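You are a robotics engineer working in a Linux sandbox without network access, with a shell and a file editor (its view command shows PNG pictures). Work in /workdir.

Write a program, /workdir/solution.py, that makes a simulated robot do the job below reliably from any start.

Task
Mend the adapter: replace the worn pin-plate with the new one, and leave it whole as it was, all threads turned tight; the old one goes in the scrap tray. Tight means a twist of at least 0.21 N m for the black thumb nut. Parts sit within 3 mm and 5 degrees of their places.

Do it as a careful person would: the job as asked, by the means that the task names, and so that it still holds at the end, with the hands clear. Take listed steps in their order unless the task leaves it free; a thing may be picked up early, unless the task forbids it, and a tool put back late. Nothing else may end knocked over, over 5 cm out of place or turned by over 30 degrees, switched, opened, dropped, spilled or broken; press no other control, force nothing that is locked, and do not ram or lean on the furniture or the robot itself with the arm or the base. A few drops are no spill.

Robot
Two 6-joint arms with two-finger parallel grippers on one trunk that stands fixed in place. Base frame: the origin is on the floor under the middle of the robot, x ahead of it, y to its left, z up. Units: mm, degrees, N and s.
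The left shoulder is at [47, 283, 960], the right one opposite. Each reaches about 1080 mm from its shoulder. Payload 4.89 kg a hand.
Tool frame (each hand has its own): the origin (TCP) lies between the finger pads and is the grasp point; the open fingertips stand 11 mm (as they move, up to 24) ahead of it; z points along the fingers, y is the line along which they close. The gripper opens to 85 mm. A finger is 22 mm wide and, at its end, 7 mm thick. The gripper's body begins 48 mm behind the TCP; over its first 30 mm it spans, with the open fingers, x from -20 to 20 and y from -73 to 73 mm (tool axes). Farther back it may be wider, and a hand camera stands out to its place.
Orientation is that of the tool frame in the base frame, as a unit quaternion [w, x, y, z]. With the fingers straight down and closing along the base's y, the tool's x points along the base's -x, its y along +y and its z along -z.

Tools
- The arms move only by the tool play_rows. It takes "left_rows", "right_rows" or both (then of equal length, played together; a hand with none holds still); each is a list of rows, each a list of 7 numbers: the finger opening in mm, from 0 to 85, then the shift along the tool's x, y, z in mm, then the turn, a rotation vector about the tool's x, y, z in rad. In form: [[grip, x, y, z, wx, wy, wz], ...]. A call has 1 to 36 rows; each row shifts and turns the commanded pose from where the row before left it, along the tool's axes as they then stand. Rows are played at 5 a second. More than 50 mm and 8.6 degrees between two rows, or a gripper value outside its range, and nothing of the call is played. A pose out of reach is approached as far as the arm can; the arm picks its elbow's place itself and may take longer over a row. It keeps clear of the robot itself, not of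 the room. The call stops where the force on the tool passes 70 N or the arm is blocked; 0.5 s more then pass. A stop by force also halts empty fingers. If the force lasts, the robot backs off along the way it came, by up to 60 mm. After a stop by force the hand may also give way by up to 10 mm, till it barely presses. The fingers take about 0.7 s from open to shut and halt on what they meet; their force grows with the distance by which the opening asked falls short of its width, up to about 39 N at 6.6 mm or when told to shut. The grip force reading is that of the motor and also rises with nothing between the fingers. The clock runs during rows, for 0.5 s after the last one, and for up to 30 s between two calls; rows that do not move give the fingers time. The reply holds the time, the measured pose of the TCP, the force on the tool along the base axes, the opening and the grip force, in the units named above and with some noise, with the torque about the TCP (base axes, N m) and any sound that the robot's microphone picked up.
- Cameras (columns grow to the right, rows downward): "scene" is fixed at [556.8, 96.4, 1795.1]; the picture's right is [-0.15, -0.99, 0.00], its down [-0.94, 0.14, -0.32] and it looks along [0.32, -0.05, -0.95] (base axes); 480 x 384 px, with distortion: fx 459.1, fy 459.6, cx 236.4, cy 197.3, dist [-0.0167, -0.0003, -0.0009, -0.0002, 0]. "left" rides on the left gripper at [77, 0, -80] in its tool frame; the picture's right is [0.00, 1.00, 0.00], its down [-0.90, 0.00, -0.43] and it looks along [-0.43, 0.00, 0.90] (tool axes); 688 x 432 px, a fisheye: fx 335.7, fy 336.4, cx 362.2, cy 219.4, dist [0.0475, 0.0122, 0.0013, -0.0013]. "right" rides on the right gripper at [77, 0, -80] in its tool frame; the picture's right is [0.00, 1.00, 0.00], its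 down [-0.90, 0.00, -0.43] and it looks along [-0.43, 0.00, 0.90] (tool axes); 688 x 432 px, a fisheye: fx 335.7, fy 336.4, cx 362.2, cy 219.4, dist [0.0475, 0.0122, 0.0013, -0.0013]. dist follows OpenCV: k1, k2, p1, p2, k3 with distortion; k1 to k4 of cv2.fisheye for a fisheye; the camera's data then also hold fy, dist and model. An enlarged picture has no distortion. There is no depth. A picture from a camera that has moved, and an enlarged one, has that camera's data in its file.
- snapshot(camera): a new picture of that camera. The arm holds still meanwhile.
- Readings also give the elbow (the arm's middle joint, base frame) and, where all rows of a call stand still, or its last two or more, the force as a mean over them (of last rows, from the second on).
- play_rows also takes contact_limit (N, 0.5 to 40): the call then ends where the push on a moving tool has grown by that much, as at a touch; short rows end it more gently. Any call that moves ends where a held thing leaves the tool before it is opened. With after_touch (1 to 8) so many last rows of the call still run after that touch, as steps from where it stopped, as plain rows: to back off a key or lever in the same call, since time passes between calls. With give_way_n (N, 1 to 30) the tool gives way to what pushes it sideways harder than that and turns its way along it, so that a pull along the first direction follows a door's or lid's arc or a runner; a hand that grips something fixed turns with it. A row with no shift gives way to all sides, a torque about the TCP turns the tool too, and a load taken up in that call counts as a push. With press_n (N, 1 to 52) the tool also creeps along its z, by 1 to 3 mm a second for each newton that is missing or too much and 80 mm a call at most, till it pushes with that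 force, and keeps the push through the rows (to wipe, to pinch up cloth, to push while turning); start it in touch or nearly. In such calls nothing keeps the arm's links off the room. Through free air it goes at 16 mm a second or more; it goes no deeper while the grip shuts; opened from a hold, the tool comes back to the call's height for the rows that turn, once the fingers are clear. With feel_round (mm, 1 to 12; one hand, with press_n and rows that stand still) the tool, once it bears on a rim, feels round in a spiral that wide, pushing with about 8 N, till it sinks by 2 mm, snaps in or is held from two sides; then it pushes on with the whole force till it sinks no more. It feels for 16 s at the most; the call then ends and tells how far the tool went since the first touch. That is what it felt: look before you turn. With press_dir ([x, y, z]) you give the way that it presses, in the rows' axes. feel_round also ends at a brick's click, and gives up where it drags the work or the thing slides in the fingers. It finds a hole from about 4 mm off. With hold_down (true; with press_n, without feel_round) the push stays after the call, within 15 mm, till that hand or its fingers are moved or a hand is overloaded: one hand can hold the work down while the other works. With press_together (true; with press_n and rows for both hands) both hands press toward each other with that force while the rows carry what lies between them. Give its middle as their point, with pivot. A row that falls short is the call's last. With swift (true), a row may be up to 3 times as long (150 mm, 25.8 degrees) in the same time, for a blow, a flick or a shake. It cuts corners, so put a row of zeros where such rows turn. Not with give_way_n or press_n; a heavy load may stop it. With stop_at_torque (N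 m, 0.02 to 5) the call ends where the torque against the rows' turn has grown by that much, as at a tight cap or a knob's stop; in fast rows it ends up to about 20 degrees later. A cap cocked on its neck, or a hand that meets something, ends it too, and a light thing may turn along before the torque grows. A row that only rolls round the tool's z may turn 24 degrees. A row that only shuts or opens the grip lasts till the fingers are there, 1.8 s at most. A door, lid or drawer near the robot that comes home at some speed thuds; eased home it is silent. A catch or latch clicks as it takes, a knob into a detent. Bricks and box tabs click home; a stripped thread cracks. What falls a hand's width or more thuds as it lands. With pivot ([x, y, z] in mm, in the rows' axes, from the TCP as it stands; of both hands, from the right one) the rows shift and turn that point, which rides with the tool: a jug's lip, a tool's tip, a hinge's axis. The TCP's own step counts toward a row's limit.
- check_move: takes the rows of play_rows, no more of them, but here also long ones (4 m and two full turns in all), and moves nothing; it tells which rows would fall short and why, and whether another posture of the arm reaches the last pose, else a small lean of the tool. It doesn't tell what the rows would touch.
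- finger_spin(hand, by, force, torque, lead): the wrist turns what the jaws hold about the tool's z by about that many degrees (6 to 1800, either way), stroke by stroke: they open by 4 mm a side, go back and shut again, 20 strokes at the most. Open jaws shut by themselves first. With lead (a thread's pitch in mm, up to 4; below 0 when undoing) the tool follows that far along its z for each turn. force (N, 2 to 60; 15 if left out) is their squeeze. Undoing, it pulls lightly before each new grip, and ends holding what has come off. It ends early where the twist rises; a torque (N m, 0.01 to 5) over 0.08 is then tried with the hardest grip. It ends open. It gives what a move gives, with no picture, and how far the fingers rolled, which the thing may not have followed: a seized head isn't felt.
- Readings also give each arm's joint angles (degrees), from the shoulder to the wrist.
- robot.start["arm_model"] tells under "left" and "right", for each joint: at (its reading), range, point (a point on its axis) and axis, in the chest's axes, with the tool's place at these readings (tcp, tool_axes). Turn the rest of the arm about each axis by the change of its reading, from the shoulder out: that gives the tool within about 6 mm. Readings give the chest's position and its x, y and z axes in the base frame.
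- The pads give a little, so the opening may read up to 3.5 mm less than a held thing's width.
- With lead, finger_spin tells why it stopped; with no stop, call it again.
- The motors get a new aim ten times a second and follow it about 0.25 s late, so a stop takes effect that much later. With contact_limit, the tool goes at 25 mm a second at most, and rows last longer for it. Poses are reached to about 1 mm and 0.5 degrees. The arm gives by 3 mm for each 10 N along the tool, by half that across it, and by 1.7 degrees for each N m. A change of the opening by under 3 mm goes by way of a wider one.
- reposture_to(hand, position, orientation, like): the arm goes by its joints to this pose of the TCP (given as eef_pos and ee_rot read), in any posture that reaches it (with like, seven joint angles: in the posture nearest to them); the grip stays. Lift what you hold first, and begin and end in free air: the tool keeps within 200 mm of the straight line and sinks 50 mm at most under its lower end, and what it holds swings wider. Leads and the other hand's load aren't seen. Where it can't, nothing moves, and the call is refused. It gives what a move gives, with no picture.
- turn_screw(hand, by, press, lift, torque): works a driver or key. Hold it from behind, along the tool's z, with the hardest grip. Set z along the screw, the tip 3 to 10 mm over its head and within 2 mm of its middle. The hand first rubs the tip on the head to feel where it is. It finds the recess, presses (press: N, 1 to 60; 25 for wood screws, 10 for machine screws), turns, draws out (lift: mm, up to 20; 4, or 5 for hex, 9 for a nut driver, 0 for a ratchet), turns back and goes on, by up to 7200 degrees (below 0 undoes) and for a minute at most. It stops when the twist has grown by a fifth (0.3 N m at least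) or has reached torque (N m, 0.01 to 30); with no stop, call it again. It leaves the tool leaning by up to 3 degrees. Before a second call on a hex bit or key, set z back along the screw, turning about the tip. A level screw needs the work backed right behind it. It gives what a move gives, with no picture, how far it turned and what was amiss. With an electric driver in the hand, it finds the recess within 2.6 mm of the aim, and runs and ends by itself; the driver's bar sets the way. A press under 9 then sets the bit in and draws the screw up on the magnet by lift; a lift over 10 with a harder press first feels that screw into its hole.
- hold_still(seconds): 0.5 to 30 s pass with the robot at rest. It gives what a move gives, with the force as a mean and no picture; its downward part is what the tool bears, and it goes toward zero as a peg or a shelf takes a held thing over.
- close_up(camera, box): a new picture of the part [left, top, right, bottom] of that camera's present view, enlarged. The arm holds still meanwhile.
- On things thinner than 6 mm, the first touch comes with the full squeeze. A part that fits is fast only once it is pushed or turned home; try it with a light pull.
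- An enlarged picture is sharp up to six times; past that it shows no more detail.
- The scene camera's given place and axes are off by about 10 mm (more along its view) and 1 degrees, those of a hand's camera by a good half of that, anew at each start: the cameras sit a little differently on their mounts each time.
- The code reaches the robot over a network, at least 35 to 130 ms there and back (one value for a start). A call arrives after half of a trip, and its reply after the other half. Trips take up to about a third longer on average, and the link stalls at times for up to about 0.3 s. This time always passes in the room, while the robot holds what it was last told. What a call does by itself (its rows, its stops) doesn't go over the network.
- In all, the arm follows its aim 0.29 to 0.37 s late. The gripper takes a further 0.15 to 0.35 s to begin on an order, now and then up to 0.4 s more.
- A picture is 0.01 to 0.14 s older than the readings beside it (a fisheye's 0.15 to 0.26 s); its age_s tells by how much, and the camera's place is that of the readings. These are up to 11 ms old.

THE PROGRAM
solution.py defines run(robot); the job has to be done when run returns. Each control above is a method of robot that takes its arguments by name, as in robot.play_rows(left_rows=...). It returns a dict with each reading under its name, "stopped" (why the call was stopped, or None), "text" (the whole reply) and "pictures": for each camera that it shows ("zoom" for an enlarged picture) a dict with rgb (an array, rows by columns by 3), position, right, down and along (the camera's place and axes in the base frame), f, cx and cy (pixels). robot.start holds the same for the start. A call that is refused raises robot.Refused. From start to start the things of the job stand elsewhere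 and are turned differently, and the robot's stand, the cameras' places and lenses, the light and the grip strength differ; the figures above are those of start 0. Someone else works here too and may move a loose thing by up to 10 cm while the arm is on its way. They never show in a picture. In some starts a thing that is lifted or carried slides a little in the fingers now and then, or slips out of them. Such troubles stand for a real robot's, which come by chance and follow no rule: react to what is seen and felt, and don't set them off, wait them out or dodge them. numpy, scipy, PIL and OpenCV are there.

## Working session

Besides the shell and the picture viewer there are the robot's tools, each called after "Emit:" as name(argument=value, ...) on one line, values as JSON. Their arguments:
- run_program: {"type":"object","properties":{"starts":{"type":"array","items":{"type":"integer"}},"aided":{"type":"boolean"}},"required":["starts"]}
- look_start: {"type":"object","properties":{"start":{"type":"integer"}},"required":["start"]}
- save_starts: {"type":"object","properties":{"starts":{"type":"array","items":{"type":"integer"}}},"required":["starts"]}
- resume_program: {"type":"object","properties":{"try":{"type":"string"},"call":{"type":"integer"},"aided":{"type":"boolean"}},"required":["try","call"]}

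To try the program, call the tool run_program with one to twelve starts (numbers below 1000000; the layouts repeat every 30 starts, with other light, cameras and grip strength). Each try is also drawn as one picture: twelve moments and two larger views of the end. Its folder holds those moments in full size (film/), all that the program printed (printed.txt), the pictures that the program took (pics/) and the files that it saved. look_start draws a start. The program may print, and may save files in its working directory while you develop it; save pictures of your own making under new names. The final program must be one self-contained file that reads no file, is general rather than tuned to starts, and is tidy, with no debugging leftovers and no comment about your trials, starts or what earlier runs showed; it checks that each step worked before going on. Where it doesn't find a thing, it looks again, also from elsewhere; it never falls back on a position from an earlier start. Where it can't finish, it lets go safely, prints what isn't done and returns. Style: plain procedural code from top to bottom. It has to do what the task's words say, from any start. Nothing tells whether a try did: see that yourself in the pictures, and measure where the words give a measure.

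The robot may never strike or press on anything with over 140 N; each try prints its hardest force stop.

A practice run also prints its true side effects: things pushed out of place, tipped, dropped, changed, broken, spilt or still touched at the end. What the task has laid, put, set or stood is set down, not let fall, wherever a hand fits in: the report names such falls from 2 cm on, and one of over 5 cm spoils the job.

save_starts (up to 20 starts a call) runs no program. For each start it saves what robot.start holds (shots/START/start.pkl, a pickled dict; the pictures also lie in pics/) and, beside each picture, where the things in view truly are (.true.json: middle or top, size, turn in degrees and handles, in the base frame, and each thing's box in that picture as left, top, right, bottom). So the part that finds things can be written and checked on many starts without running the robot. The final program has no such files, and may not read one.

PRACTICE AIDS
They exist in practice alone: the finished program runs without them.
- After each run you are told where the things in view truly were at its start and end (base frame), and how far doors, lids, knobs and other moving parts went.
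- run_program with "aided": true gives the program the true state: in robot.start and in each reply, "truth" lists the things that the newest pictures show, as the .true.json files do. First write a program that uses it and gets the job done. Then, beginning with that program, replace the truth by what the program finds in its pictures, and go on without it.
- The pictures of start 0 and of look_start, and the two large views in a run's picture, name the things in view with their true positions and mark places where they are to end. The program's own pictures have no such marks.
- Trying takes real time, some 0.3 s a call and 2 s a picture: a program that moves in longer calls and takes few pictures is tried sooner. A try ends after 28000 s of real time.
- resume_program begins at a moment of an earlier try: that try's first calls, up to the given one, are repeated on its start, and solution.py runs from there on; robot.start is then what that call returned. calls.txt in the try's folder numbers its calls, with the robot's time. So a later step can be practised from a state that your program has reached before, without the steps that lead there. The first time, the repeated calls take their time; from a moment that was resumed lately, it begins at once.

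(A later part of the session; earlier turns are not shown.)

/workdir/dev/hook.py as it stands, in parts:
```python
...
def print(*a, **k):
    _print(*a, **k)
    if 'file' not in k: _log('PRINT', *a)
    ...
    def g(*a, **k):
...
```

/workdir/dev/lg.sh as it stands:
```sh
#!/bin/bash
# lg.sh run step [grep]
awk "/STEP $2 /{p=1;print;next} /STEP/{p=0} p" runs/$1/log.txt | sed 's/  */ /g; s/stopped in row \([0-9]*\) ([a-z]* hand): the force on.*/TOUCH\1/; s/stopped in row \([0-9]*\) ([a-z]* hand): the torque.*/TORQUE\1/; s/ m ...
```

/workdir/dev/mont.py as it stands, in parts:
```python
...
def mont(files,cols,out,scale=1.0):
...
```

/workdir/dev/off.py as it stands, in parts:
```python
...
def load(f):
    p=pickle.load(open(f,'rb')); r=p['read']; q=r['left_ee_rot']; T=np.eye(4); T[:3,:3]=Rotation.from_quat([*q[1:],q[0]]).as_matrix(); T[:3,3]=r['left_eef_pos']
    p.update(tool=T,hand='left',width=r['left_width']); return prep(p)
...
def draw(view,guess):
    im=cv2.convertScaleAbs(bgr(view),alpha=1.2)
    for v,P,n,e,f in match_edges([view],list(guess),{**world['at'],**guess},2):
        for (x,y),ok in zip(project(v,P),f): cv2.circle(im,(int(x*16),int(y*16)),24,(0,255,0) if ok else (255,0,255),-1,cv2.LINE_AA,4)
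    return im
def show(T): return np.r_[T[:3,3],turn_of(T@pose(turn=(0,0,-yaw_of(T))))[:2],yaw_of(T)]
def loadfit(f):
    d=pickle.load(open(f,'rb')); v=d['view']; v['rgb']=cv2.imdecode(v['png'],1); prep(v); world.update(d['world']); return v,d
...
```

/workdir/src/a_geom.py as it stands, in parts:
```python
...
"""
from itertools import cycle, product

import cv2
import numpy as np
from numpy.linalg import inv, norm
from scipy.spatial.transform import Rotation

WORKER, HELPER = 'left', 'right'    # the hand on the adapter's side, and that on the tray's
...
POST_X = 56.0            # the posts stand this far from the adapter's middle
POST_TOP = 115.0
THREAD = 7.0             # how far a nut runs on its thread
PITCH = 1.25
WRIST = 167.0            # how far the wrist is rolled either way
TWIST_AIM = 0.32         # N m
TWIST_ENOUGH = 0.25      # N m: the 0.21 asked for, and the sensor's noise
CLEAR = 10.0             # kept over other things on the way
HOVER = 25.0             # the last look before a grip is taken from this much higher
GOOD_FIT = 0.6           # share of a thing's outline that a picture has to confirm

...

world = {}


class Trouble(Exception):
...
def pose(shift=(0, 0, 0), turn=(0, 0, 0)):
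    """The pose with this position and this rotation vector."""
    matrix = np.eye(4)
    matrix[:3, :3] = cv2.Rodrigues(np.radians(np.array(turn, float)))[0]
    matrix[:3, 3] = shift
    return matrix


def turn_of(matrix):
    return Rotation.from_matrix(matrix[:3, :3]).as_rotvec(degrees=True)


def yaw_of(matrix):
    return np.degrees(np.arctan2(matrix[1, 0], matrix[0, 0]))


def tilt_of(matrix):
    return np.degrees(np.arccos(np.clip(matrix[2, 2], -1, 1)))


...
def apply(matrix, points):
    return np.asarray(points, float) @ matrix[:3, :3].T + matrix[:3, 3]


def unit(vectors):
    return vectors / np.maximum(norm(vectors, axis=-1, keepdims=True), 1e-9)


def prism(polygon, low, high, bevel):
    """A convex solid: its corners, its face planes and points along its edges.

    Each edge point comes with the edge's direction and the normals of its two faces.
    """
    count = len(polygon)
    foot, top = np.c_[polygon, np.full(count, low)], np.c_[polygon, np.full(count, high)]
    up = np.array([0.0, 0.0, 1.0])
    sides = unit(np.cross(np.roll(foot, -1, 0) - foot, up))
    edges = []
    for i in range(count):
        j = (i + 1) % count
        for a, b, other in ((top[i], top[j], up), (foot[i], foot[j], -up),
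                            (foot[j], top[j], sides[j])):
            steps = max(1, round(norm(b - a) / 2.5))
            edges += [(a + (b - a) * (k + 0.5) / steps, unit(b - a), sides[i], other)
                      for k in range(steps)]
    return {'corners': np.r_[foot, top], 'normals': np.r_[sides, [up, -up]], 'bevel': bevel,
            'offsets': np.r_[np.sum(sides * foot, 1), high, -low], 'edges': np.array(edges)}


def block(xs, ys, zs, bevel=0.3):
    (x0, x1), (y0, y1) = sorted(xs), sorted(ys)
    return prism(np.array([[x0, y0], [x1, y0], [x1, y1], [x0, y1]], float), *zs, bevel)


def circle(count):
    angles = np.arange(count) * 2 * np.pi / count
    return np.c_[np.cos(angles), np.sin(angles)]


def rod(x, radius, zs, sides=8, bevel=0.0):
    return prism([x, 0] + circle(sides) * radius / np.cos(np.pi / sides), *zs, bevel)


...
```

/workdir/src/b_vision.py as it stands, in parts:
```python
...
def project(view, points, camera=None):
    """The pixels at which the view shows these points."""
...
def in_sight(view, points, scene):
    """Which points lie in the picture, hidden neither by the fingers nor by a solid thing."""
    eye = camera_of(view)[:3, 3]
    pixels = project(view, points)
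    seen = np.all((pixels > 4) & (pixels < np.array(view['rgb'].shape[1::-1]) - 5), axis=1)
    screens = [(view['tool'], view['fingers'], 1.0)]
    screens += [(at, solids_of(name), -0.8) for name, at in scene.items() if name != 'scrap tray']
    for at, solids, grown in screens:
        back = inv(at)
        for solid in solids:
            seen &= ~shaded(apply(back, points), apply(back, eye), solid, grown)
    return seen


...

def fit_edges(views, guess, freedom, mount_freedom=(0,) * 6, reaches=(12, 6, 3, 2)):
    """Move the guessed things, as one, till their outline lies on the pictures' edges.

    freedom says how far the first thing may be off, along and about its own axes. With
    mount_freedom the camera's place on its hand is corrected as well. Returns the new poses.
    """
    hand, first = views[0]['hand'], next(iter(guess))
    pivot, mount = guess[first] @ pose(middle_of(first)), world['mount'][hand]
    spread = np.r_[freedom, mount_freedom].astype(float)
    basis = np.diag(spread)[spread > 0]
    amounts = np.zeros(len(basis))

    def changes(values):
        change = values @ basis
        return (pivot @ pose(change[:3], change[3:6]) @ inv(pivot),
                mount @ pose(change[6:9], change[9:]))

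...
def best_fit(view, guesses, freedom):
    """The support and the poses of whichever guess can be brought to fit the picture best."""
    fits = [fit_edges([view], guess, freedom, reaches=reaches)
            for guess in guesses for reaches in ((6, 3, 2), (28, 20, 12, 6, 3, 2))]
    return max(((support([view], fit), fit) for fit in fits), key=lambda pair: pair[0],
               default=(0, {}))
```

View /tmp/m1.jpg

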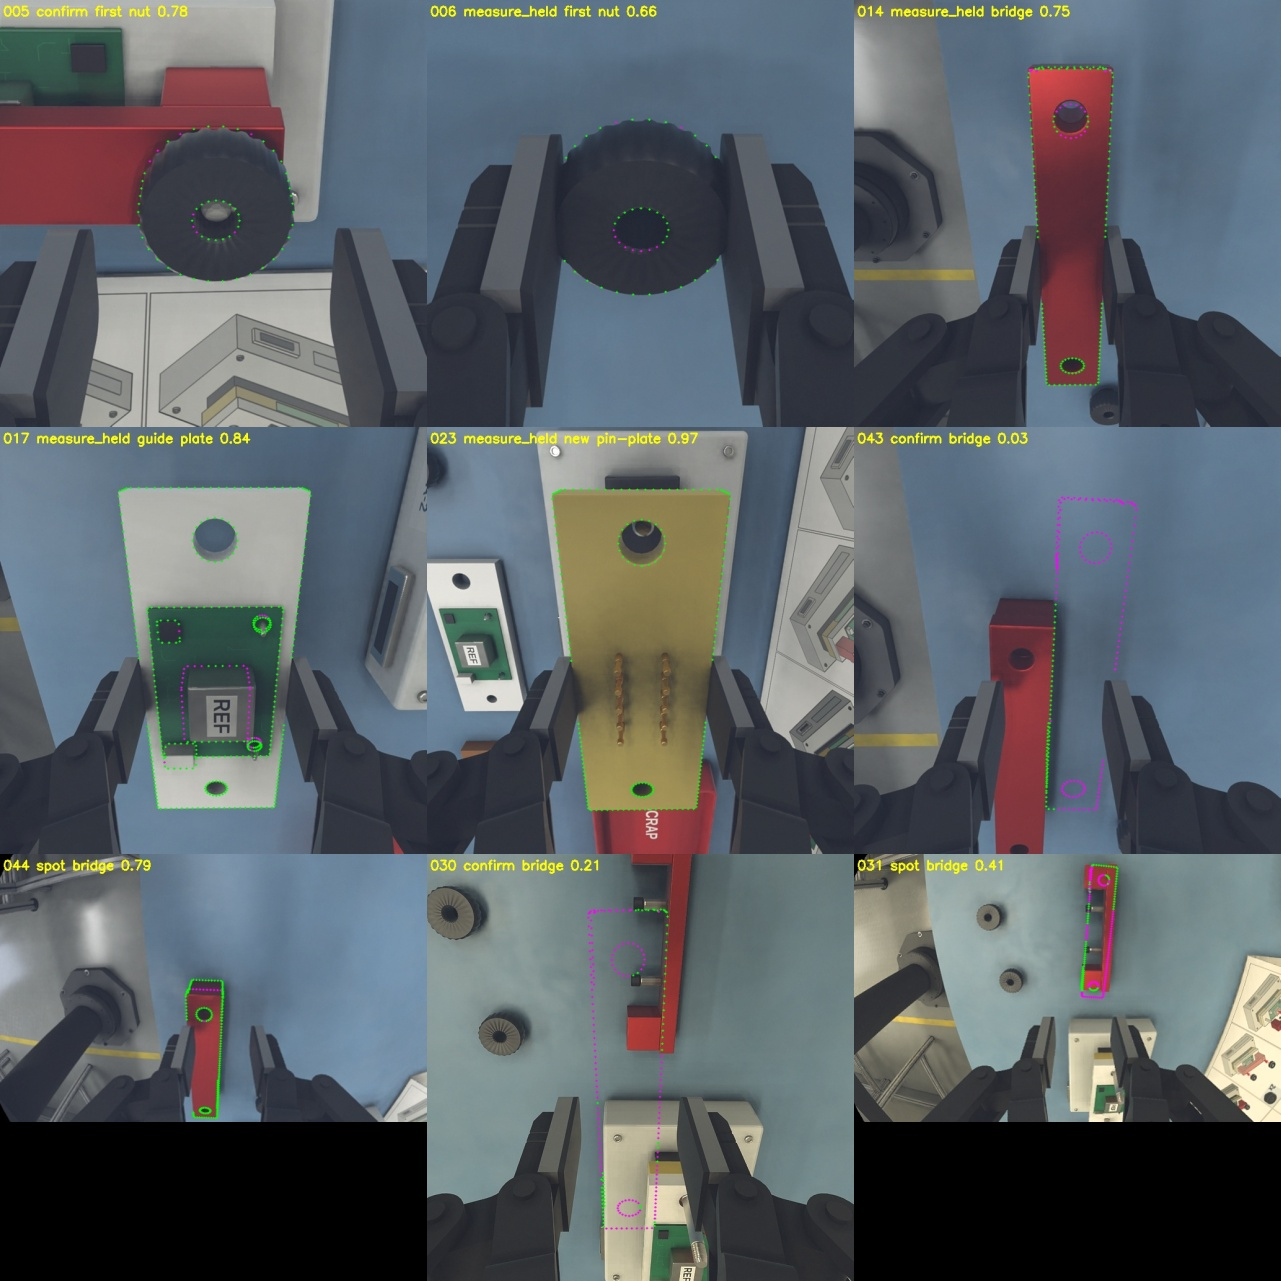

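```bash
cd /workdir && ls runs/011_start18 | grep -v '^f0\|state'; bash dev/lg.sh 011_start18 9 . 260 | sed -n 8,22p; bash dev/lg.sh 011_start16 4 . 260 | sed -n 10,24p;  bash dev/lg.sh 011_start3 14 . 220 | sed -n 1,30p
```

```text
calls.txt
film
film.png
log.txt
pics
printed.txt
solution.py
 286 503.9 align l 3 [833.6 315.6 802.2] [90.5 -0.1 -0.1] q -91.7 F [-0.2 -0.3 -1.0] Mz 0.04 w 34.7
 287 505.2 align l 3 [834.7 314.6 801.3] [90. 0. 0.3] q -92.2 F [-0.4 -0.2 0.3] Mz 0.0 w 34.7
 288 507.6 reach_round l 9 [833.2 315.5 781.5] [90.5 -0.1 0.1] q -91.8 F [0.0 -0.1 1.0] Mz -0.01 w 34.7
 289 508.9 align l 3 [834.3 315.7 781.4] [90.5 -0.1 0.1] q -91.7 F [0.0 -0.4 0.4] Mz 0.02 w 34.7
 290 510.1 align l 3 [833.3 314.6 781.7] [90. 0.4 -0.1] q -92.0 F [1.1 0.4 -0.5] Mz -0.01 w 34.7
 291 511.4 align l 3 [834.4 314.8 781.8] [90.5 -0. -0. ] q -91.7 F [0.8 -0.5 -0.9] Mz -0.01 w 34.7
 292 512.6 align l 3 [833.3 314.9 781.9] [90.5 -0. -0. ] q -91.7 F [0.1 -0.5 -0.4] Mz 0.01 w 34.7
 293 513.9 align l 3 [834.5 314.9 781.9] [90. -0.2 -0. ] q -92.2 F [0.5 -0.1 -0.6] Mz 0.0 w 34.7
 294 515.1 align l 3 [833.5 314.9 782.0] [90.5 -0.2 -0. ] q -91.7 F [0.1 -0.5 0.1] Mz 0.0 w 34.7
 295 516.8 set_grip close_on l 3 [833.5 315.0 782.1] [90.5 -0.2 -0. ] q -91.7 F [0.4 0.7 0.6] Mz 0.01 w 24.0
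 296 518.8 travel hover l 18 [842.1 276.0 876.9] [90.5 -0.1 -0.1] q -88.8 F [0.7 -0.1 -0.2] Mz 0.02 w 0.0 stopped in row 8 (left hand): the held thing left the tool; the commanded pose is now the measured one
 296 518.8 PRINT Trying again: the bridge has slipped out of the fingers.
 298 521.0 travel hover l 7 [841.7 276.2 899.8] [90.5 -0.2 -0. ] q -88.8 F [-0.2 -0.5 -0.2] Mz 0.01 w 34.6
 299 521.0 FIT 030 confirm bridge 0.21 1 [841.77 274.21 834.39 0.08 -0.08 91.65] d [-1.84 0.65 0. -0. -0. 1.32] ([860.0 316.0 752.0] -90.0 90)
 300 521.0 FIT 031 spot bridge 0.41 1 [858.61 312.81 739.59 0. 0. 87.1 ] d [-2.19 3.89 0. 0. 0. -2.9 ] ([860.0 316.0 752.0] -90.0 90)
 159 322.7 align l 3 [885.8 104.3 875.2] [90.2 0.1 -0.1] q -77.5 F [-0.3 0.5 0.8] Mz 0.0 w 35.0
 160 324.1 align l 3 [884.9 105.3 875.3] [90.2 -0.2 0.3] q -77.7 F [0.5 -0.7 -0.9] Mz 0.0 w 35.0
 161 326.6 reach_round l 9 [884.6 104.7 855.1] [90.2 0.1 -0.1] q -77.5 F [0.2 0.3 0.3] Mz -0.01 w 35.0
 162 328.0 align l 3 [884.6 104.7 855.1] [90.2 0.1 -0.1] q -77.5 F [-0.1 -0.4 1.0] Mz 0.02 w 35.0
 163 329.3 align l 3 [885.5 104.3 854.4] [90.6 -0.1 -0.2] q -77.2 F [-0.7 0.6 -0.2] Mz -0.02 w 35.0
 164 330.7 align l 3 [885.7 104.4 856.1] [90.1 -0.4 0.2] q -77.8 F [0.5 0.8 0.0] Mz 0.03 w 35.0
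 165 332.0 align l 3 [884.3 104.3 855.8] [90.1 0.2 0.1] q -77.6 F [-0.1 0.5 0.2] Mz 0.02 w 35.0
 166 333.4 align l 3 [885.4 104.2 854.6] [90.6 -0.1 -0.2] q -77.2 F [0.4 0.7 0.0] Mz -0.01 w 35.0
 167 334.7 align l 3 [884.6 105.0 854.6] [90.1 0.2 0.1] q -77.7 F [0.8 -0.1 -0.1] Mz 0.03 w 35.0
 168 336.7 set_grip close_on l 3 [884.6 105.0 854.7] [90.1 0.3 0.2] q -77.7 F [-0.8 -0.2 0.4] Mz 0.01 w 24.1
 169 339.0 lower l 12 [885.1 105.0 888.7] [90.1 0.3 0.2] q -77.7 F [-0.7 0.0 -0.9] Mz -0.03 w 0.0 stopped in row 10 (left hand): the held thing left the tool; the commanded pose is now the measured one
 169 339.0 PRINT Trying again: the bridge has slipped out of the fingers.
 171 341.4 travel hover l 7 [885.5 104.4 916.1] [90.1 -0.1 -0.2] q -77.7 F [0.9 0.0 1.1] Mz 0.0 w 34.7
 172 341.4 FIT 018 confirm bridge 0.46 1 [887.56 108.15 847.14 -0. -0. 90.55] d [ 3.47 -1.99 0. 0. 0. 0.29] ([885.0 105.0 828.0] -90.0 0)
 173 341.4 FIT 019 spot bridge 0.60 4 [ 830.7 -173.77 741.14 0. 0. 81.12] d [ 11.07 98.88 0. 0. 0. -18.88] ([885.0 105.0 828.0] -90.0 0)
 887 1409.3 STEP 14 bring right worn pin-plate wall 3095
 889 1416.9 travel hover r 29 [686.5 -96.2 787.8] [90.2 -0.2 0.1] q 106.4 F [0.4 -0.5 0.3] Mz -0.02 w 61.2
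 890 1416.9 FIT 063 confirm worn pin-plate 0.53 2 [684.87 -96.88 740.15 0. 0. 89.97] d [ 0.62 0.12 0. 0. 0. -0.12] ([684.0 -97.0 751.0] -90.0 0)
 891 1416.9 FIT 064 spot worn pin-plate 0.88 4 [684.97 -98.07 740.15 0. 0. 90.46] d [1.93 0.03 0. 0. 0. 0.46] ([684.0 -97.0 751.0] -90.0 0)
 894 1419.9 align r 3 [684.4 -98.6 782.2] [90.2 0.5 0. ] q 106.0 F [-0.1 -0.7 -0.2] Mz -0.01 w 61.2
 895 1421.2 align r 3 [684.0 -97.6 783.4] [90.6 -0.2 0.1] q 105.8 F [-0.9 0.2 -0.6] Mz -0.02 w 61.2
 896 1422.6 align r 3 [685.6 -98.4 783.5] [90.6 -0.2 0.1] q 105.7 F [0.5 0.9 0.4] Mz -0.02 w 61.2
 897 1424.0 align r 3 [684.3 -98.5 784.3] [90.6 0.1 -0.2] q 105.7 F [0.9 0.2 -0.7] Mz -0.02 w 61.2
 898 1425.3 align r 3 [685.3 -98.1 783.6] [90.1 0.5 0. ] q 106.0 F [0.8 0.2 -0.1] Mz 0.0 w 61.2
 899 1426.7 align r 3 [685.1 -98.1 782.4] [90.6 -0.2 0.2] q 105.7 F [0.5 0.5 0.6] Mz 0.0 w 61.2
 900 1429.2 reach_round r 9 [683.6 -97.8 764.0] [90.6 -0.2 0.2] q 105.8 F [-0.6 -0.3 -0.4] Mz -0.01 w 61.2
 901 1430.6 align r 3 [685.8 -99.0 763.0] [90.2 0.1 -0.2] q 106.1 F [-0.3 -0.5 -0.2] Mz 0.0 w 61.2
 902 1431.9 align r 3 [685.3 -97.9 763.3] [90.5 -0.2 -0. ] q 105.8 F [-0.8 -0.6 0.2] Mz 0.02 w 61.2
 903 1434.1 set_grip close_on r 3 [685.3 -98.0 763.5] [90.5 -0.1 0.1] q 105.8 F [0.8 -1.7 0.2] Mz 0.02 w 49.9
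 904 1437.5 travel hover r 13 [844.7 -155.7 810.5] [89.8 0.1 -0.1] q 99.3 F [0.5 -0.7 -1.6] Mz 0.0 w 49.9
 905 1437.5 FIT 065 confirm scrap tray 0.82 1 [ 845.31 -156.38 740.15 0. 0. 89.83] d [-0.57 0.68 0. 0. 0. -0.24] ([845.0 -155.0 757.0] -90.0 0)
 906 1437.5 FIT 066 measure_held worn pin-plate 0.97 1 [ 845.18 -154.47 789.61 0.33 -0.15 89.82] d [ 1.24 -0.76 2.45 0.01 -0.16 0. ] ([845.0 -154.0 798.0] -90.0 0)
 907 1439.2 set_down r 3 [846.4 -157.9 810.5] [89.8 -0.2 0.3] q 99.2 F [0.8 -0.6 -1.4] Mz 0.02 w 49.9
 908 1442.5 lower r 13 [845.9 -156.0 768.2] [89.8 -0.2 0.3] q 99.3 F [-0.5 0.1 -1.7] Mz 0.01 w 49.9
 909 1444.1 lower r 10 [845.4 -156.8 767.5] [89.8 -0.1 0.2] q 99.3 F [-0.6 0.5 0.9] Mz -0.05 w 49.9 TOUCH5
 910 1445.4 touch_down r 3 [846.1 -157.6 770.2] [89.8 -0.2 0.3] q 99.2 F [0.2 -0.5 -1.9] Mz 0.01 w 49.9
 911 1447.2 lower r 12 [846.0 -157.7 767.3] [89.8 -0.1 0.2] q 99.2 F [-0.7 0.0 0.2] Mz -0.01 w 49.9 TOUCH6
 912 1448.6 touch_down r 3 [845.7 -157.0 770.6] [89.8 -0.1 0.2] q 99.3 F [-0.8 0.1 -1.4] Mz -0.01 w 49.9
 913 1450.5 lower r 12 [846.3 -156.8 767.6] [89.8 -0.2 0.2] q 99.3 F [0.2 0.2 0.0] Mz 0.02 w 49.9 TOUCH6
 914 1451.8 touch_down r 3 [845.7 -157.0 770.6] [89.8 -0.2 0.3] q 99.3 F [-0.8 0.8 -0.5] Mz -0.02 w 49.9
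 914 1451.8 PRINT Trying again: the worn pin-plate has not come to rest at the right height.
 915 1454.4 travel hover r 9 [844.8 -158.0 806.9] [90. -0.6 0. ] q 99.4 F [0.3 -0.2 -1.3] Mz 0.02 w 49.9
 916 1454.4 FIT 067 confirm scrap tray 0.93 1 [ 844.62 -156.42 740.15 0. 0. 89.54] d [-0.04 0.69 0. 0. 0. -0.29] ([845.0 -155.0 757.0] -90.0 0)
 917 1454.4 FIT 068 measure_held worn pin-plate 0.97 1 [ 845.24 -157.04 786. -0.39 -0.06 89.99] d [ 0. 0.01 0. 0.01 -0.01 0.01] ([845.0 -157.0 794.0] -90.0 0)
 918 1456.1 set_down r 3 [844.5 -157.7 807.0] [89.4 0.1 -0.1] q 99.7 F [0.8 -0.5 -2.0] Mz 0.01 w 49.9
```

```bash
cd /workdir && bash dev/lg.sh 011_start3 8 . 170 | sed -n 8,45p; bash dev/lg.sh 011_start3 7 . 170 | sed -n 8,25p
```

```text
 254 481.0 align l 3 [701.0 92.0 761.8] [89.9 0. 0. ] q -73.7 F [0.3 -0.5 -0.9] Mz 0.0 w 65.2
 255 482.4 align l 3 [700.8 92.2 762.8] [89.9 0. 0. ] q -73.7 F [-0.2 -0.4 -0.4] Mz 0.0 w 65.2
 256 483.7 align l 3 [701.5 91.0 762.9] [89.9 0. 0. ] q -73.7 F [-0.4 -0.4 -0.3] Mz 0.03 w 65.2
 257 485.1 align l 3 [701.8 92.6 762.9] [89.4 0.2 -0. ] q -74.3 F [-0.3 0.0 -0.5] Mz 0.02 w 65.2
 258 486.4 align l 3 [701.8 92.6 761.9] [89.9 -0.3 -0.3] q -73.9 F [0.3 -0.1 0.0] Mz 0.0 w 65.2
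 259 487.8 align l 3 [700.7 90.3 763.1] [89.8 0.2 -0. ] q -73.6 F [0.2 -0.3 -0.5] Mz 0.0 w 65.2
 260 490.2 set_grip close_on l 3 [700.9 90.3 763.4] [89.8 0.1 -0.1] q -73.6 F [0.6 0.1 0.9] Mz -0.02 w 54.0
 261 494.2 travel hover l 16 [836.1 153.7 888.6] [89.8 0.1 -0.1] q -80.6 F [-0.6 0.5 -1.1] Mz 0.05 w 54.0
 262 494.2 FIT 026 confirm base 0.97 1 [835.1 155.1 740.15 0. 0. 89.81] d [ 0.02 0.22 0. 0. 0. -0.07] ([833.0 155.0 798.0] -90.0 0)
 263 494.2 FIT 027 measure_held guide plate 0.84 1 [836.12 155.45 866.12 -0.03 0.03 89.75] d [ 0.39 0.5 0.77 0.03 0.03 -0. ] ([836.0 155.0 874.0] -90.0 0)
 264 496.0 align l 3 [835.1 153.2 880.2] [89.8 0.1 -0.1] q -80.5 F [0.2 -0.2 -1.4] Mz -0.04 w 54.0
 265 497.8 lower l 12 [835.9 152.9 877.7] [89.8 -0. -0.2] q -80.5 F [0.2 1.1 0.9] Mz -0.01 w 54.0 TOUCH6
 266 499.9 travel hover l 7 [834.2 152.8 887.6] [89.8 0.5 0.2] q -80.4 F [0.2 0.5 -1.3] Mz -0.02 w 54.0
 267 499.9 FIT 028 confirm base 0.97 1 [835.18 155.06 740.15 0. 0. 89.86] d [-0.04 -0.07 0. 0. 0. 0.05] ([833.0 155.0 798.0] -90.0 0)
 268 499.9 FIT 029 measure_held guide plate 0.84 1 [834.13 154.67 865.11 0.34 0.28 89.76] d [-0.04 -0. -0.02 0.01 0.03 0.01] ([834.0 154.0 873.0] -90.0 1)
 269 501.8 align l 3 [834.8 152.0 880.1] [89.8 0.1 -0.1] q -80.4 F [-0.6 0.3 -1.4] Mz -0.01 w 54.0
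 270 503.1 align l 3 [835.3 154.6 879.6] [89.8 0.1 -0.1] q -80.6 F [0.4 -0.2 -1.9] Mz 0.0 w 54.0
 271 504.5 align l 3 [835.2 153.0 880.4] [90.3 0.1 -0.1] q -80.0 F [-0.1 0.5 -1.5] Mz 0.0 w 54.0
 272 507.7 lower l 12 [835.4 153.3 872.7] [90.3 0.1 -0.1] q -80.1 F [-0.2 -0.3 -1.7] Mz -0.02 w 54.0
 273 508.9 lower l 14 [835.6 152.8 867.4] [90.3 0. -0.2] q -80.1 F [-0.5 0.7 0.9] Mz -0.03 w 54.0 TOUCH3
 274 510.3 touch_down l 3 [835.5 152.8 870.2] [90.3 0.1 -0.1] q -80.0 F [-0.3 0.5 -1.3] Mz -0.03 w 54.0
 275 511.5 lower l 13 [835.4 153.0 867.0] [90.4 0.1 -0.1] q -80.0 F [-0.3 0.6 -1.9] Mz 0.01 w 54.0 TOUCH3
 276 512.9 touch_down l 3 [835.3 152.7 870.6] [90.4 0.1 -0.1] q -80.0 F [0.2 0.7 -1.7] Mz -0.01 w 54.0
 277 514.2 lower l 13 [835.3 153.4 865.6] [90.4 0.1 -0.1] q -80.0 F [0.3 -1.2 -1.6] Mz 0.0 w 54.0 TOUCH4
 278 515.6 touch_down l 3 [834.7 154.1 868.1] [90.4 0.1 -0.1] q -80.1 F [-0.4 1.0 -1.0] Mz 0.02 w 54.0
 279 517.4 lower l 12 [835.5 153.1 851.6] [90.3 0.1 -0.1] q -80.1 F [-0.8 -0.1 -1.6] Mz -0.08 w 54.0 TOUCH6
 280 518.8 touch_down l 3 [835.4 153.7 854.2] [90.2 0.2 0. ] q -80.3 F [-2.1 -1.6 -1.2] Mz -0.1 w 54.0
 280 518.8 PRINT Trying again: the guide plate does not go down to its seat.
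 281 521.4 travel hover l 9 [835.6 153.5 889.3] [89.8 0.2 -0. ] q -80.5 F [0.1 -0.2 -1.9] Mz 0.0 w 54.0
 282 521.4 FIT 030 confirm base 0.96 1 [834.94 155.47 740.15 0. 0. 89.85] d [ 0.4 0.24 0. 0. 0. -0.01] ([833.0 155.0 798.0] -90.0 0)
 283 521.4 FIT 031 measure_held guide plate 0.84 1 [835.59 155.05 866.8 -2.17 0.15 89.71] d [-0.19 0. -0.01 0.02 2.19 -0.06] ([836.0 155.0 875.0] -90.0 2)
 284 523.2 align l 3 [834.8 153.0 880.1] [90.3 2.2 -0.6] q -79.3 F [-0.1 0.5 -0.3] Mz -0.03 w 54.0
 285 524.6 align l 3 [834.9 153.0 879.6] [89.9 2.4 0.1] q -79.8 F [0.4 0.7 -0.9] Mz -0.03 w 54.0
 286 527.8 lower l 12 [834.2 153.4 869.5] [89.9 2.4 0.1] q -79.9 F [-0.5 -0.4 -1.2] Mz 0.0 w 54.0
 287 530.1 lower l 13 [834.4 152.3 846.7] [89.9 2.4 0.1] q -79.7 F [1.0 -0.2 -2.4] Mz 0.04 w 54.0 TOUCH9
 288 531.4 touch_down l 3 [834.3 153.2 849.1] [90. 2.4 0. ] q -79.6 F [1.8 1.6 -1.3] Mz 0.11 w 54.0
 289 533.3 lower l 8 [834.4 153.3 835.0] [89.8 2.3 -0. ] q -79.8 F [-0.3 0.0 0.8] Mz 0.02 w 54.0 TOUCH6
 290 534.7 touch_down l 3 [834.8 153.0 838.3] [90. 2.3 0.1] q -79.7 F [0.8 0.7 -1.1] Mz 0.02 w 54.0
 234 448.3 set_grip close_on l 3 [804.8 507.0 763.2] [114.7 -0.1 -0.2] q -82.4 F [0.3 -1.3 -0.4] Mz -0.02 w 50.0
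 235 453.3 travel hover l 21 [834.7 154.7 887.6] [89.8 -0.2 0.1] q -80.7 F [0.2 -0.8 -0.8] Mz -0.01 w 50.0
 236 453.3 FIT 022 confirm base 0.96 1 [835.32 155.08 740.15 0. 0. 89.88] d [-0.09 -0.07 0. 0. 0. 0.03] ([833.0 155.0 798.0] -90.0 0)
 237 453.3 FIT 023 measure_held new pin-plate 0.97 1 [834.66 154.72 864.77 -0.23 0.21 89.82] d [0.01 0.03 0.22 0. 0.18 0.09] ([834.0 155.0 875.0] -90.0 0)
 238 455.0 align l 3 [835.2 155.1 880.8] [89.8 -0.2 0.1] q -80.8 F [0.5 0.6 -1.2] Mz 0.03 w 50.0
 239 458.2 lower l 12 [835.6 154.4 870.8] [89.8 -0.2 0.1] q -80.7 F [0.1 -0.6 -1.2] Mz 0.03 w 50.0
 240 462.2 lower l 16 [835.3 154.5 817.0] [89.8 0.2 -0.3] q -80.6 F [0.5 -0.1 -1.2] Mz 0.01 w 50.0
 241 464.6 lower l 11 [835.3 154.5 813.1] [89.8 -0.1 -0.2] q -80.6 F [-1.0 0.4 -0.4] Mz 0.05 w 50.0 TOUCH9
 242 466.4 set_grip release l 3 [834.4 153.8 813.4] [89.8 0.2 -0. ] q -80.6 F [0.1 0.3 0.0] Mz -0.01 w 61.1
 243 468.1 release l 5 [835.5 155.1 838.4] [89.8 0.2 -0. ] q -80.7 F [0.1 -0.2 0.0] Mz -0.01 w 61.1
 244 468.1 FIT 024 confirm new pin-plate 0.95 1 [835.24 154.62 790.15 0. 0. 89.83] d [-0.47 0.08 -0. 0. 0. -0.05] ([835.0 154.0 801.0] -90.0 0)
```

```bash
cd /workdir && for s in "011_start3 10" "011_start3 11" "011_start4 10"; do echo "== $s"; bash dev/lg.sh $s 'roll (tighten|screw_down)|PRINT' 250 | awk '/screw_down/{printf "\nS q%s Mz%s %s |", $(NF>22?14:14), $20, $23} /tighten/{printf " %s", $20} /PRINT/{printf " P"}'; echo; done; sed -n 1,3p runs/011_start3/calls.txt; grep -l finger_spin runs/*/calls.txt
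```

```text
== 011_start3 10

S q-167.1 Mz-0.02  |
S q-166.9 Mz0.04  |
S q-167.0 Mz0.02  |
S qq MzMz 29.9 |
S qq MzMz 30.0 |
S qq MzMz 29.5 |
S q-167.2 Mz0.05  |
S qq MzMz 29.3 | 0.14 0.09 0.14 0.17 0.3 0.36 0.25 0.39 0.65 Mz 0.62 0.41 P
S q163.8 Mz-0.5 TORQUE2 | 0.36 Mz 0.5 0.51 0.43 0.33 0.33 0.1 0.37 0.63 P
== 011_start3 11

S qq MzMz 29.8 |
S qq MzMz 30.1 |
S qq MzMz 30.3 |
S qq MzMz 29.6 |
S qq MzMz 29.0 |
S qq MzMz 29.0 |
S q-46.7 Mz-0.08 TORQUE11 | 0.01 0.23 0.12 0.21 0.36 Mz Mz 0.36 0.58 0.37 0.43 Mz P
S qq MzMz 29.1 | 0.46 0.54 0.63 0.46 Mz Mz 0.24 Mz 0.46 0.62 0.36 0.45 P
S q159.7 Mz-0.53 TORQUE2 | 0.35 0.46 0.56 0.41 0.39 0.28 0.16 0.26 0.44 0.42 0.41 Mz P
S qq MzMz 30.0 | Mz 0.23 0.3 0.39 0.4 0.35 0.37 0.23 0.14 0.55 0.49 0.41 P
S q164.3 Mz-0.46 TORQUE2 | Mz 0.07 -0.04 Mz Mz P
== 011_start4 10

S q-167.1 Mz0.03  |
S q-167.3 Mz0.02  |
S qq MzMz 29.2 |
S q-167.4 Mz0.02  |
S q-167.2 Mz0.06  |
S q-167.3 Mz0.01  |
S q7.5 Mz-0.11 TORQUE9 | 0.09 0.02 0.14 0.23 0.27 0.19 0.29 -0.01 0.21 0.36 Mz 0.48 P
1 4.2 s play_rows
2 7.7 s play_rows
3 7.8 s snapshot
runs/004_start0/calls.txt
```

```bash
cd /workdir && python -c "
import pickle,numpy as np
s=pickle.load(open('shots/0/start.pkl','rb'))
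for k,v in s['arm_model']['left'].items(): print(k,v)
"; grep -h "check:" runs/011*/log.txt | cut -c1-200 | head -3; cat dev/t5.py
```

```text
at [5.2, -4.44, 0.0, 98.37, 93.93, 90.0, 5.19]
range [[-170.0, 170.0], [-95.0, 112.0], [0.0, 0.0], [2.0, 164.0], [-66.0, 273.0], [-170.0, 170.0], [-175.0, 175.0]]
point [[60.0, 420.0, 0.0], [47.5, 282.6, 0.0], [47.5, 282.6, 0.0], [26.6, 416.0, 423.7], [416.1, 380.6, 396.9], [404.6, 254.1, 396.9], [504.2, 245.0, 296.9]]
axis [[0.0, 0.0, -1.0], [0.0906, 0.9959, 0.0], [0.0, 0.0, 0.0], [0.0906, 0.9959, 0.0], [-0.0906, -0.9959, 0.0], [0.9959, -0.0906, 0.0], [0.0, 0.0001, 1.0]]
slides [False, False, False, False, False, False, False]
tcp [504.2, 245.0, 154.8]
tool_axes [[-1.0, 0.0001, 0.0], [0.0001, 1.0, -0.0001], [0.0, -0.0001, -1.0]]
 174  341.4    check: left hand would fall short: row 2 (row 2: joint 3 at its end (1 is at the shoulder); short by 163.0 
 175  341.4    check: left hand would fall short: row 3, 4, 5 (row 3: joint 3 at its end (1 is at the shoulder); short by 
 176  341.4    check: left hand would fall short: row 2 (row 2: joint 3 at its end (1 is at the shoulder); short by 148.0 
exec(open('dev/off.py').read())
def nominal(p):
    C=np.eye(4); C[:3]=np.c_[p['right'],p['down'],p['along'],p['position']]; M=inv(p['tool'])@C; return pose(M[:3,3],turn_of(M))
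rng=np.random.default_rng(1); play=(6,6,6,1,1,1)
for f in RUNS:
  D,TR=data(f); print(f[14:16],end=' ')
  for extra in (0,1):
   for hand,names,first,ks,tn in (('left',AS_FOUND,'s1',['c1','c0','c2','c3'],'red hold-down bridge'),('right',('scrap tray',),'r0',['r1','r0','r2','r3'],'scrap tray')):
    world['mount']={hand:nominal(D['start'+hand])@pose(rng.normal(0,4,3)*extra,rng.normal(0,.4,3)*extra)}; world['at']={}
    world['gain']={hand:np.float32(BENCH_COLOUR)/np.median(D[first]['smooth'][:288],axis=(0,1))}
    stack=lambda at:{name: at @ pose(THINGS[name].get('seat', (0, 0, 0))) for name in names}
    q,g=best_fit(D[first],map(stack,sightings(D[first],names[0])),(15,15,6,0,0,8)); at=raised(g[names[0]],740-g[names[0]][2,3]); W=[D[first]]
    for k in ks:
        W.append(D[k]); at=fit_edges(W,stack(at),(20,20,0,0,0,5),play,(40,24,16,8,4))[names[0]]
    V=[D[k+'z'] for k in ks]; g=fit_edges(V,stack(at),(20,20,3*(hand=='left'),0,0,10),play,(6,4,3,2))
    print('%.2f %.2f'%(q,support(V,g)),(show(g[names[0]])[:3]-[*TR[tn]['centre'][:2],740]).round(1),end=' ')
  print()
```

```bash
cd /workdir && python - <<'E'
import re,glob
for f in sorted(glob.glob('runs/011*/log.txt')):
    print('\n==',f)
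    for l in open(f):
        m=re.search(r'roll (tighten|screw_down|unscrew).*? q (\S+) F (\[.*?\]) Mz (\S+) w (\S+)(.*)',l)
        if m:
            if m[1]=='tighten': print(m[4],end=' ')
            elif m[1]=='screw_down': print('\n S',m[2],m[3],m[4],'STOP' if 'stopped' in m[6] else '',end=' | ')
        if 'on_thread' in l: print('pull',re.search(r'F (\[.*?\])',l)[1].split()[-1],end=' ')
E
grep -n -A3 finger_spin runs/004_start0/printed.txt | cut -c1-300 | head
```

```text
== runs/011_start16/log.txt
pull -0.5] pull -0.8] 
== runs/011_start18/log.txt
pull -0.6] pull 0.1] 
== runs/011_start3/log.txt
pull -0.3] pull -0.3] 
 S -167.1 [-7.9, 2.9, -1.3] -0.02  | pull -6.4] pull -2.1] 
 S -166.9 [1.4, 1.1, 2.2] 0.04  | 
 S -167.0 [0.3, 0.6, 0.0] 0.02  | 
 S -166.6 [-0.4, -1.1, 0.2] 0.01  | 
 S -167.3 [3.0, 1.9, 2.4] 0.02  | 
 S -167.0 [2.5, -1.8, 0.4] 0.01  | 
 S -167.2 [2.1, -2.3, -0.6] 0.05  | 
 S 39.6 [-0.2, -0.9, -0.3] -0.08 STOP | 0.14 0.09 0.14 0.17 0.3 0.36 0.25 0.39 0.65 0.49 0.62 0.41 
 S 163.8 [-2.1, 1.2, 0.1] -0.5 STOP | 0.36 0.44 0.5 0.51 0.43 0.33 0.33 0.1 0.37 0.63 
 S -166.9 [0.9, -0.6, -1.7] 0.06  | pull -11.8] pull -3.9] 
 S -167.3 [-3.3, -1.0, 0.7] 0.01  | 
 S -167.3 [5.5, -0.7, -0.9] 0.07  | 
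 S -166.7 [-0.1, 0.5, 0.1] 0.05  | 
 S -167.0 [1.9, 2.5, 1.0] 0.04  | 
 S -167.0 [0.2, 5.4, 1.7] 0.03  | 
 S -46.7 [0.7, 1.4, 1.4] -0.08 STOP | 0.01 0.23 0.12 0.21 0.36 0.35 0.46 0.36 0.58 0.37 0.43 0.42 
 S 165.0 [0.4, 1.0, 0.1] -0.47 STOP | 0.46 0.54 0.63 0.46 0.31 0.34 0.24 0.18 0.46 0.62 0.36 0.45 
 S 159.7 [1.3, -0.3, -0.8] -0.53 STOP | 0.35 0.46 0.56 0.41 0.39 0.28 0.16 0.26 0.44 0.42 0.41 0.08 
 S 165.6 [0.8, 1.5, 0.2] -0.48 STOP | 0.21 0.23 0.3 0.39 0.4 0.35 0.37 0.23 0.14 0.55 0.49 0.41 
 S 164.3 [0.3, 0.7, 0.0] -0.46 STOP | 0.4 0.07 -0.04 0.49 0.45 
== runs/011_start4/log.txt
pull -0.3] pull 0.4] 
 S -167.1 [1.3, -2.6, -0.1] 0.03  | pull -6.7] pull 0.5] 
 S -167.3 [-0.1, -2.3, 1.0] 0.02  | 
 S -167.0 [-0.1, 0.2, 2.5] -0.01  | 
 S -167.4 [-4.1, -2.7, 1.3] 0.02  | 
 S -167.2 [0.7, -2.6, 0.4] 0.06  | 
 S -167.3 [-3.2, 1.0, -0.1] 0.01  | 
 S 7.5 [-1.1, 0.3, 0.8] -0.11 STOP | 0.09 0.02 0.14 0.23 0.27 0.19 0.29 -0.01 0.21 0.36 0.4 0.48 
 S -167.5 [-1.2, -2.3, -0.7] -0.04  | pull -0.6] 
 S -167.5 [-2.8, -1.2, -0.3] 0.0  | pull -0.3] 
```

```bash
cd /workdir && cp -r src src_v1 && python - <<'E'
s=open('src/a_geom.py').read()
head=s[:s.index('def rod(')]
head=head.replace('''from itertools import cycle, product

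import cv2
import numpy as np
from numpy.linalg import inv, norm
from scipy.spatial.transform import Rotation
''','''from functools import lru_cache
from itertools import cycle, islice, product

import cv2
import numpy as np
from numpy.linalg import inv, norm
from scipy.ndimage import map_coordinates
from scipy.optimize import least_squares
from scipy.spatial.transform import Rotation
''').replace('''TWIST_AIM = 0.32         # N m
TWIST_ENOUGH = 0.25      # N m: the 0.21 asked for, and the sensor's noise
''','''TWIST_AIM = 0.34         # N m
TWIST_ENOUGH = 0.27      # N m: the 0.21 asked for, and the sensor's noise
''').replace('''GOOD_FIT = 0.6 ''','''FINGER_PLAY = 11.0       # the fingers open this much wider than what they take
GOOD_FIT = 0.6 ''').replace('''
world = {}
''','''UP = np.array([0.0, 0.0, 1.0])

world = {}
''').replace('''    up = np.array([0.0, 0.0, 1.0])
''','').replace('- foot, up))','- foot, UP))').replace('top[j], up), (foot[i], foot[j], -up)','top[j], UP), (foot[i], foot[j], -UP)').replace('[up, -up]','[UP, -UP]')
head=head.replace('''def prism(''','''def turn_between(one, other):
    """The shortest rotation vector that takes one direction to the other."""
    normal = np.cross(one, other)
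    return unit(normal) * np.degrees(np.arctan2(norm(normal), np.dot(one, other)))


def agree(one, other, shift, angle):
    """Whether two poses differ by less than this shift and this angle."""
    change = inv(one) @ other
    return norm(change[:3, 3]) < shift and norm(turn_of(change)) < angle


def prism(''')
rest='''def rod(middle, radius, zs, sides=8, bevel=0.0):
    return prism(middle + circle(sides) * radius / np.cos(np.pi / sides), *zs, bevel)


def bores(zs, *holes):
    """Points on the rims of holes given as (x, y, radius), each with the rim's direction."""
    return np.array([((x + radius * c, y + radius * s, z), (-s, c, 0))
                     for x, y, radius in holes for z in zs for c, s in circle(round(3 * radius))]
                    ).reshape(-1, 2, 3)


# Each thing in its own frame: the origin under its middle, x toward the post with the collar.
# body: the solids that have its colours; extras: its other solids; seat: its place on the base;
# entry: the height over its seat from which it is free; holds: the pose and the size of boxes
# that the fingers can take across their y; slant: how it leans when it stands on end.
PIN_PLATE = {'body': [block((-70, 70), (-25, 25), (0, 12))], 'extras': [],
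             'rims': bores((0, 12), (POST_X, 0, 7.0), (-POST_X, 0, 4.8)),
             'seat': (0, 0, 50), 'entry': POST_TOP - 50,
             'holds': [(pose((0, 0, 6)), (140, 50, 12))]}
NUT = {'body': [rod((0, 0), 14.6, (5, 16), 32, 0.8), rod((0, 0), 8, (0, 5), 16)], 'extras': [],
       'rims': bores((0, 16), (0, 0, 4.3)), 'colours': ['black'],
       'entry': POST_TOP - 104, 'holds': [(pose((0, 0, 10.5)), (0, 29.5, 11))]}
THINGS = {
    'base': {'body': [block((-90, 90), (-57.5, 57.5), (3, 38), 2.5)],
             'extras': [block((-68, 68), (-20, 20), (38, 50)), rod((POST_X, 0), 4, (50, POST_TOP)),
                        rod((-POST_X, 0), 4, (50, POST_TOP))],
             'rims': bores(()), 'colours': ['white', 'red', 'green'], 'seat': (0, 0, 0)},
    'worn pin-plate': dict(PIN_PLATE, colours=['brown']),
    'new pin-plate': dict(PIN_PLATE, colours=['yellow']),
    'guide plate': {'body': [block((-70.3, 70.3), (-27.2, 27.2), (0, 10))], 'extras': [],
                    'rims': bores((0, 10), (POST_X, 0, 6.7), (-POST_X, 0, 4.8)),
                    'colours': ['white', 'green'], 'seat': (0, 0, 62), 'entry': POST_TOP - 62,
                    'holds': [(pose((0, 0, 5)), (140, 54, 10))]},
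    'board': {'body': [block((-34.1, 34.1), (-22, 22), (0, 1.6))],
              'extras': [block((-12, 12), (-13, 9), (1.6, 13.6), 0.8),
                         block((22, 30), (12, 19), (1.6, 2.8)),
                         block((-33, -26), (8, 20), (1.6, 7.6))],
              'rims': bores((0, 1.6), (28, -15.5, 2.8), (-28, -15.5, 2.8)), 'colours': ['green'],
              'seat': (0, 0, 72), 'entry': 8, 'holds': [(pose((0, -2, 7.6)), (24, 22, 12))]},
    'bridge': {'body': [block((-70, 70), (-12, 12), (22, 32), 0.6),
                        block((44, 68), (-12, 12), (0, 22), 0.6),
                        block((-68, -44), (-12, 12), (0, 22), 0.6)], 'extras': [],
               'rims': bores((0, 32), (POST_X, 0, 5.2), (-POST_X, 0, 5.2)), 'colours': ['red'],
               'seat': (0, 0, 72), 'entry': POST_TOP - 72, 'slant': 2 / 22,
               'holds': [(pose((0, 0, 27)), (140, 24, 10)),
                         (pose((POST_X, 0, 16), (90, 0, 0)), (24, 32, 24)),
                         (pose((-POST_X, 0, 16), (90, 0, 0)), (24, 32, 24))]},
    'first nut': dict(NUT, seat=(POST_X, 0, 104)),
    'second nut': dict(NUT, seat=(-POST_X, 0, 104)),
    'scrap tray': {'body': [block((-100, 100), (-60, 60), (0, 35), 1.5)], 'extras': [],
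                   'rims': bores(()), 'colours': ['red']},
}
TRAY_SHELL = [block((-100, 100), (-60, 60), (0, TRAY_FLOOR)),
              block((-100, 100), (56, 60), (0, 35)), block((-100, 100), (-60, -56), (0, 35)),
              block((96, 100), (-60, 60), (0, 35)), block((-100, -96), (-60, 60), (0, 35))]
HAND_AND_CAMERA = [block((-45, 45), (-45, 45), (-180, -80)),
                   block((20, 110), (-30, 30), (-130, -55))]
NUTS = ('first nut', 'second nut')
AS_FOUND = ('base', 'worn pin-plate', 'guide plate', 'board', 'bridge') + NUTS


def solids_of(name):
    """The solids that give a thing its outline."""
    return THINGS[name]['body'] + THINGS[name]['extras']


def matter_of(name):
    """The solids of a thing that stand in the way of a look or a finger."""
    return TRAY_SHELL if name == 'scrap tray' else solids_of(name)


def corners_of(solids):
    return np.vstack([solid['corners'] for solid in solids])


def points_on(solids):
    """Points along all edges of these solids, and their middles."""
    return np.vstack([np.r_[solid['edges'][:, 0], [solid['corners'].mean(0)]] for solid in solids])


def points_of(name, at):
    return apply(at, points_on(matter_of(name)))


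def middle_of(name):
    corners = corners_of(THINGS[name]['body'])
    return (corners.min(0) + corners.max(0)) / 2


def fingertip(opening):
    """How far the fingertips stand ahead of the TCP; they swing on links as they shut."""
    return np.sqrt(57.5 ** 2 - (opening / 2 - 5.5) ** 2) - 33.0


@lru_cache
def finger_solids(opening):
    tip, gap = fingertip(opening), opening / 2
    return [block((-wide, wide), (side * gap, side * (gap + thick)), zs)
            for side in (1, -1)
            for wide, thick, zs in ((11, 8, (tip - 10, tip)), (11, 15, (tip - 32, tip - 10)),
                                    (20, max(31, 62 - gap), (-80, tip - 32)))]


def hand_solids(opening):
    return finger_solids(opening) + HAND_AND_CAMERA


def depth_in(solids, at, points):
    """How deep the points reach into solids that have this pose; below zero if they don't."""
    local = apply(inv(at), points)
    return max((solid['offsets'] - local @ solid['normals'].T).min(1).max() for solid in solids)


def shaded(points, eye, solid, grown):
    """Which points the solid, grown by that much, hides from the eye (all in its frame)."""
    room = solid['offsets'] + grown - solid['normals'] @ eye
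    rate = (points - eye) @ solid['normals'].T
    crossing = room / np.where(np.abs(rate) < 1e-9, 1e-9, rate)
    enters = np.where(rate <= -1e-9, crossing, 0).max(1)
    leaves = np.where(rate > -1e-9, crossing, 1).min(1)
    return enters < np.minimum(leaves, 1)


# ---------------------------------------------------------------- where things are

def carrier_of(name):
    return 'guide plate' if name == 'board' else 'base'


def seat_of(name):
    """Where a part belongs, going by the part whose posts or pins locate it."""
    carrier = carrier_of(name)
    return world['at'][carrier] @ pose(np.subtract(THINGS[name]['seat'], THINGS[carrier]['seat']))


def height_over(name, place):
    return world['at'][name][2, 3] - place[2, 3]


def is_mounted(name):
    """Whether a part is on its posts or pins, at whatever height."""
    if 'entry' not in THINGS[name] or carrier_of(name) not in world['at']:
        return False
    off = inv(seat_of(name)) @ world['at'][name]
    return norm(off[:2, 3]) < 4 and -4 < off[2, 3] < THINGS[name]['entry'] - 1 and tilt_of(off) < 15


def is_seated(name):
    """Whether a part lies right down in its place; which way a round or even one points is free."""
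    at, seat = world['at'][name], seat_of(name)
    yaws = {'bridge': (0, 180), **dict.fromkeys(NUTS, [yaw_of(inv(seat) @ at)])}.get(name, [0])
    return any(agree(at, seat @ pose(turn=(0, 0, yaw)), 2.5, 4) for yaw in yaws)


def lies_flat(name):
    at = world['at'][name]
    return tilt_of(at) < 4 and abs(at[2, 3] - world['bench']) < 2.5


def with_riders(name, at):
    """The poses of a thing and of all that is mounted on it, once it has this pose."""
    poses = {name: at}
    for rider, place in world['at'].items():
        if carrier_of(rider) == name and is_mounted(rider):
            poses.update(with_riders(rider, at @ inv(world['at'][name]) @ place))
    return poses


def others_than(name):
    """The poses of all known things but this one and its riders."""
    skipped = with_riders(name, np.eye(4))
    return {other: at for other, at in world['at'].items() if other not in skipped}


def obstacles(name):
    return np.vstack([np.empty((0, 3))] + [points_of(*pair) for pair in others_than(name).items()])


def depth_round(name, points):
    """How deep the points reach into the bench or into the things round the named one."""
    return max(world['bench'] - points[:, 2].min(),
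               *(depth_in(matter_of(other), at, points) for other, at in others_than(name).items()))


def overlap(name, solids, at):
    """How deep solids at this pose and what is round the named thing reach into each other."""
    return max(depth_round(name, apply(at, points_on(solids))),
               depth_in(solids, at, obstacles(name)))
'''
head=head.replace('''THREAD = 7.0 ''','''TRAY_FLOOR = 4.0
THREAD = 7.0 ''')
open('src/a_geom.py','w').write(head+rest)

s=open('src/b_vision.py').read()
s=s.replace("""    screens += [(at, solids_of(name), -0.8) for name, at in scene.items() if name != 'scrap tray']
    for at, solids, grown in screens:
        back = inv(at)
        for solid in solids:
            seen &= ~shaded(apply(back, points), apply(back, eye), solid, grown)
""","""    screens += [(at, matter_of(name), -0.8) for name, at in scene.items()]
    for at, solids, grown in screens:
        local = apply(inv(at), np.r_[points, [eye]])
        for solid in solids:
            seen &= ~shaded(local[:-1], local[-1], solid, grown)
""")
s=s.replace('''def fit_edges(views, guess, freedom, mount_freedom=(0,) * 6, reaches=(12, 6, 3, 2)):
    """Move the guessed things, as one, till their outline lies on the pictures' edges.

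    freedom says how far the first thing may be off, along and about its own axes. With
    mount_freedom the camera's place on its hand is corrected as well. Returns the new poses.
    """
    hand, first = views[0]['hand'], next(iter(guess))
    pivot, mount = guess[first] @ pose(middle_of(first)), world['mount'][hand]
''','''def fit_edges(views, guess, freedom, reaches, mount_freedom=(0,) * 6):
    """Move the guessed things, as one, till their outline lies on the pictures' edges.

    freedom says how far the first thing may be off, along and about the axes of the room or,
    if it is held, of the tool. With mount_freedom the camera's place on its hand is corrected
    as well. Edges are sought within each of the reaches in turn. Returns the new poses.
    """
    hand, first = views[0]['hand'], next(iter(guess))
    axes = turn_of(views[0]['tool']) * (world['held'].get(hand) == first)
    pivot, mount = pose(apply(guess[first], middle_of(first)), axes), world['mount'][hand]
''')
s=s.replace("fit_edges([view], guess, freedom, reaches=reaches)","fit_edges([view], guess, freedom, reaches)")
open('src/b_vision.py','w').write(s)
E
python - <<'E'
import os; os.chdir('/workdir')
exec(open('dev/off.py').read())
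ims=[]
for f in ('runs/011_start3/f017.pkl','runs/011_start3/f025.pkl','runs/011_start18/f016.pkl'):
    v,d=loadfit(f); q,g=best_fit(v,d['guesses'],d['freedom']); print(q,show(g['guide plate']))
    im=draw(v,g); px=project(v,points_of('board',g['board'])); x0,y0=(px.min(0)-20).astype(int); x1,y1=(px.max(0)+20).astype(int)
    ims.append(cv2.resize(im[y0:y1,x0:x1],None,fx=2,fy=2))
mont(ims,3,'/tmp/m1.jpg')
E
```

```text
0.9203291242230794 [697.14  92.1  782.39   0.01  -0.18  89.92]
0.9085636784688887 [701.46  91.58 740.15   0.     0.    89.77]
0.9349401865031037 [884.88 104.67 801.59   0.     0.    90.14]
```

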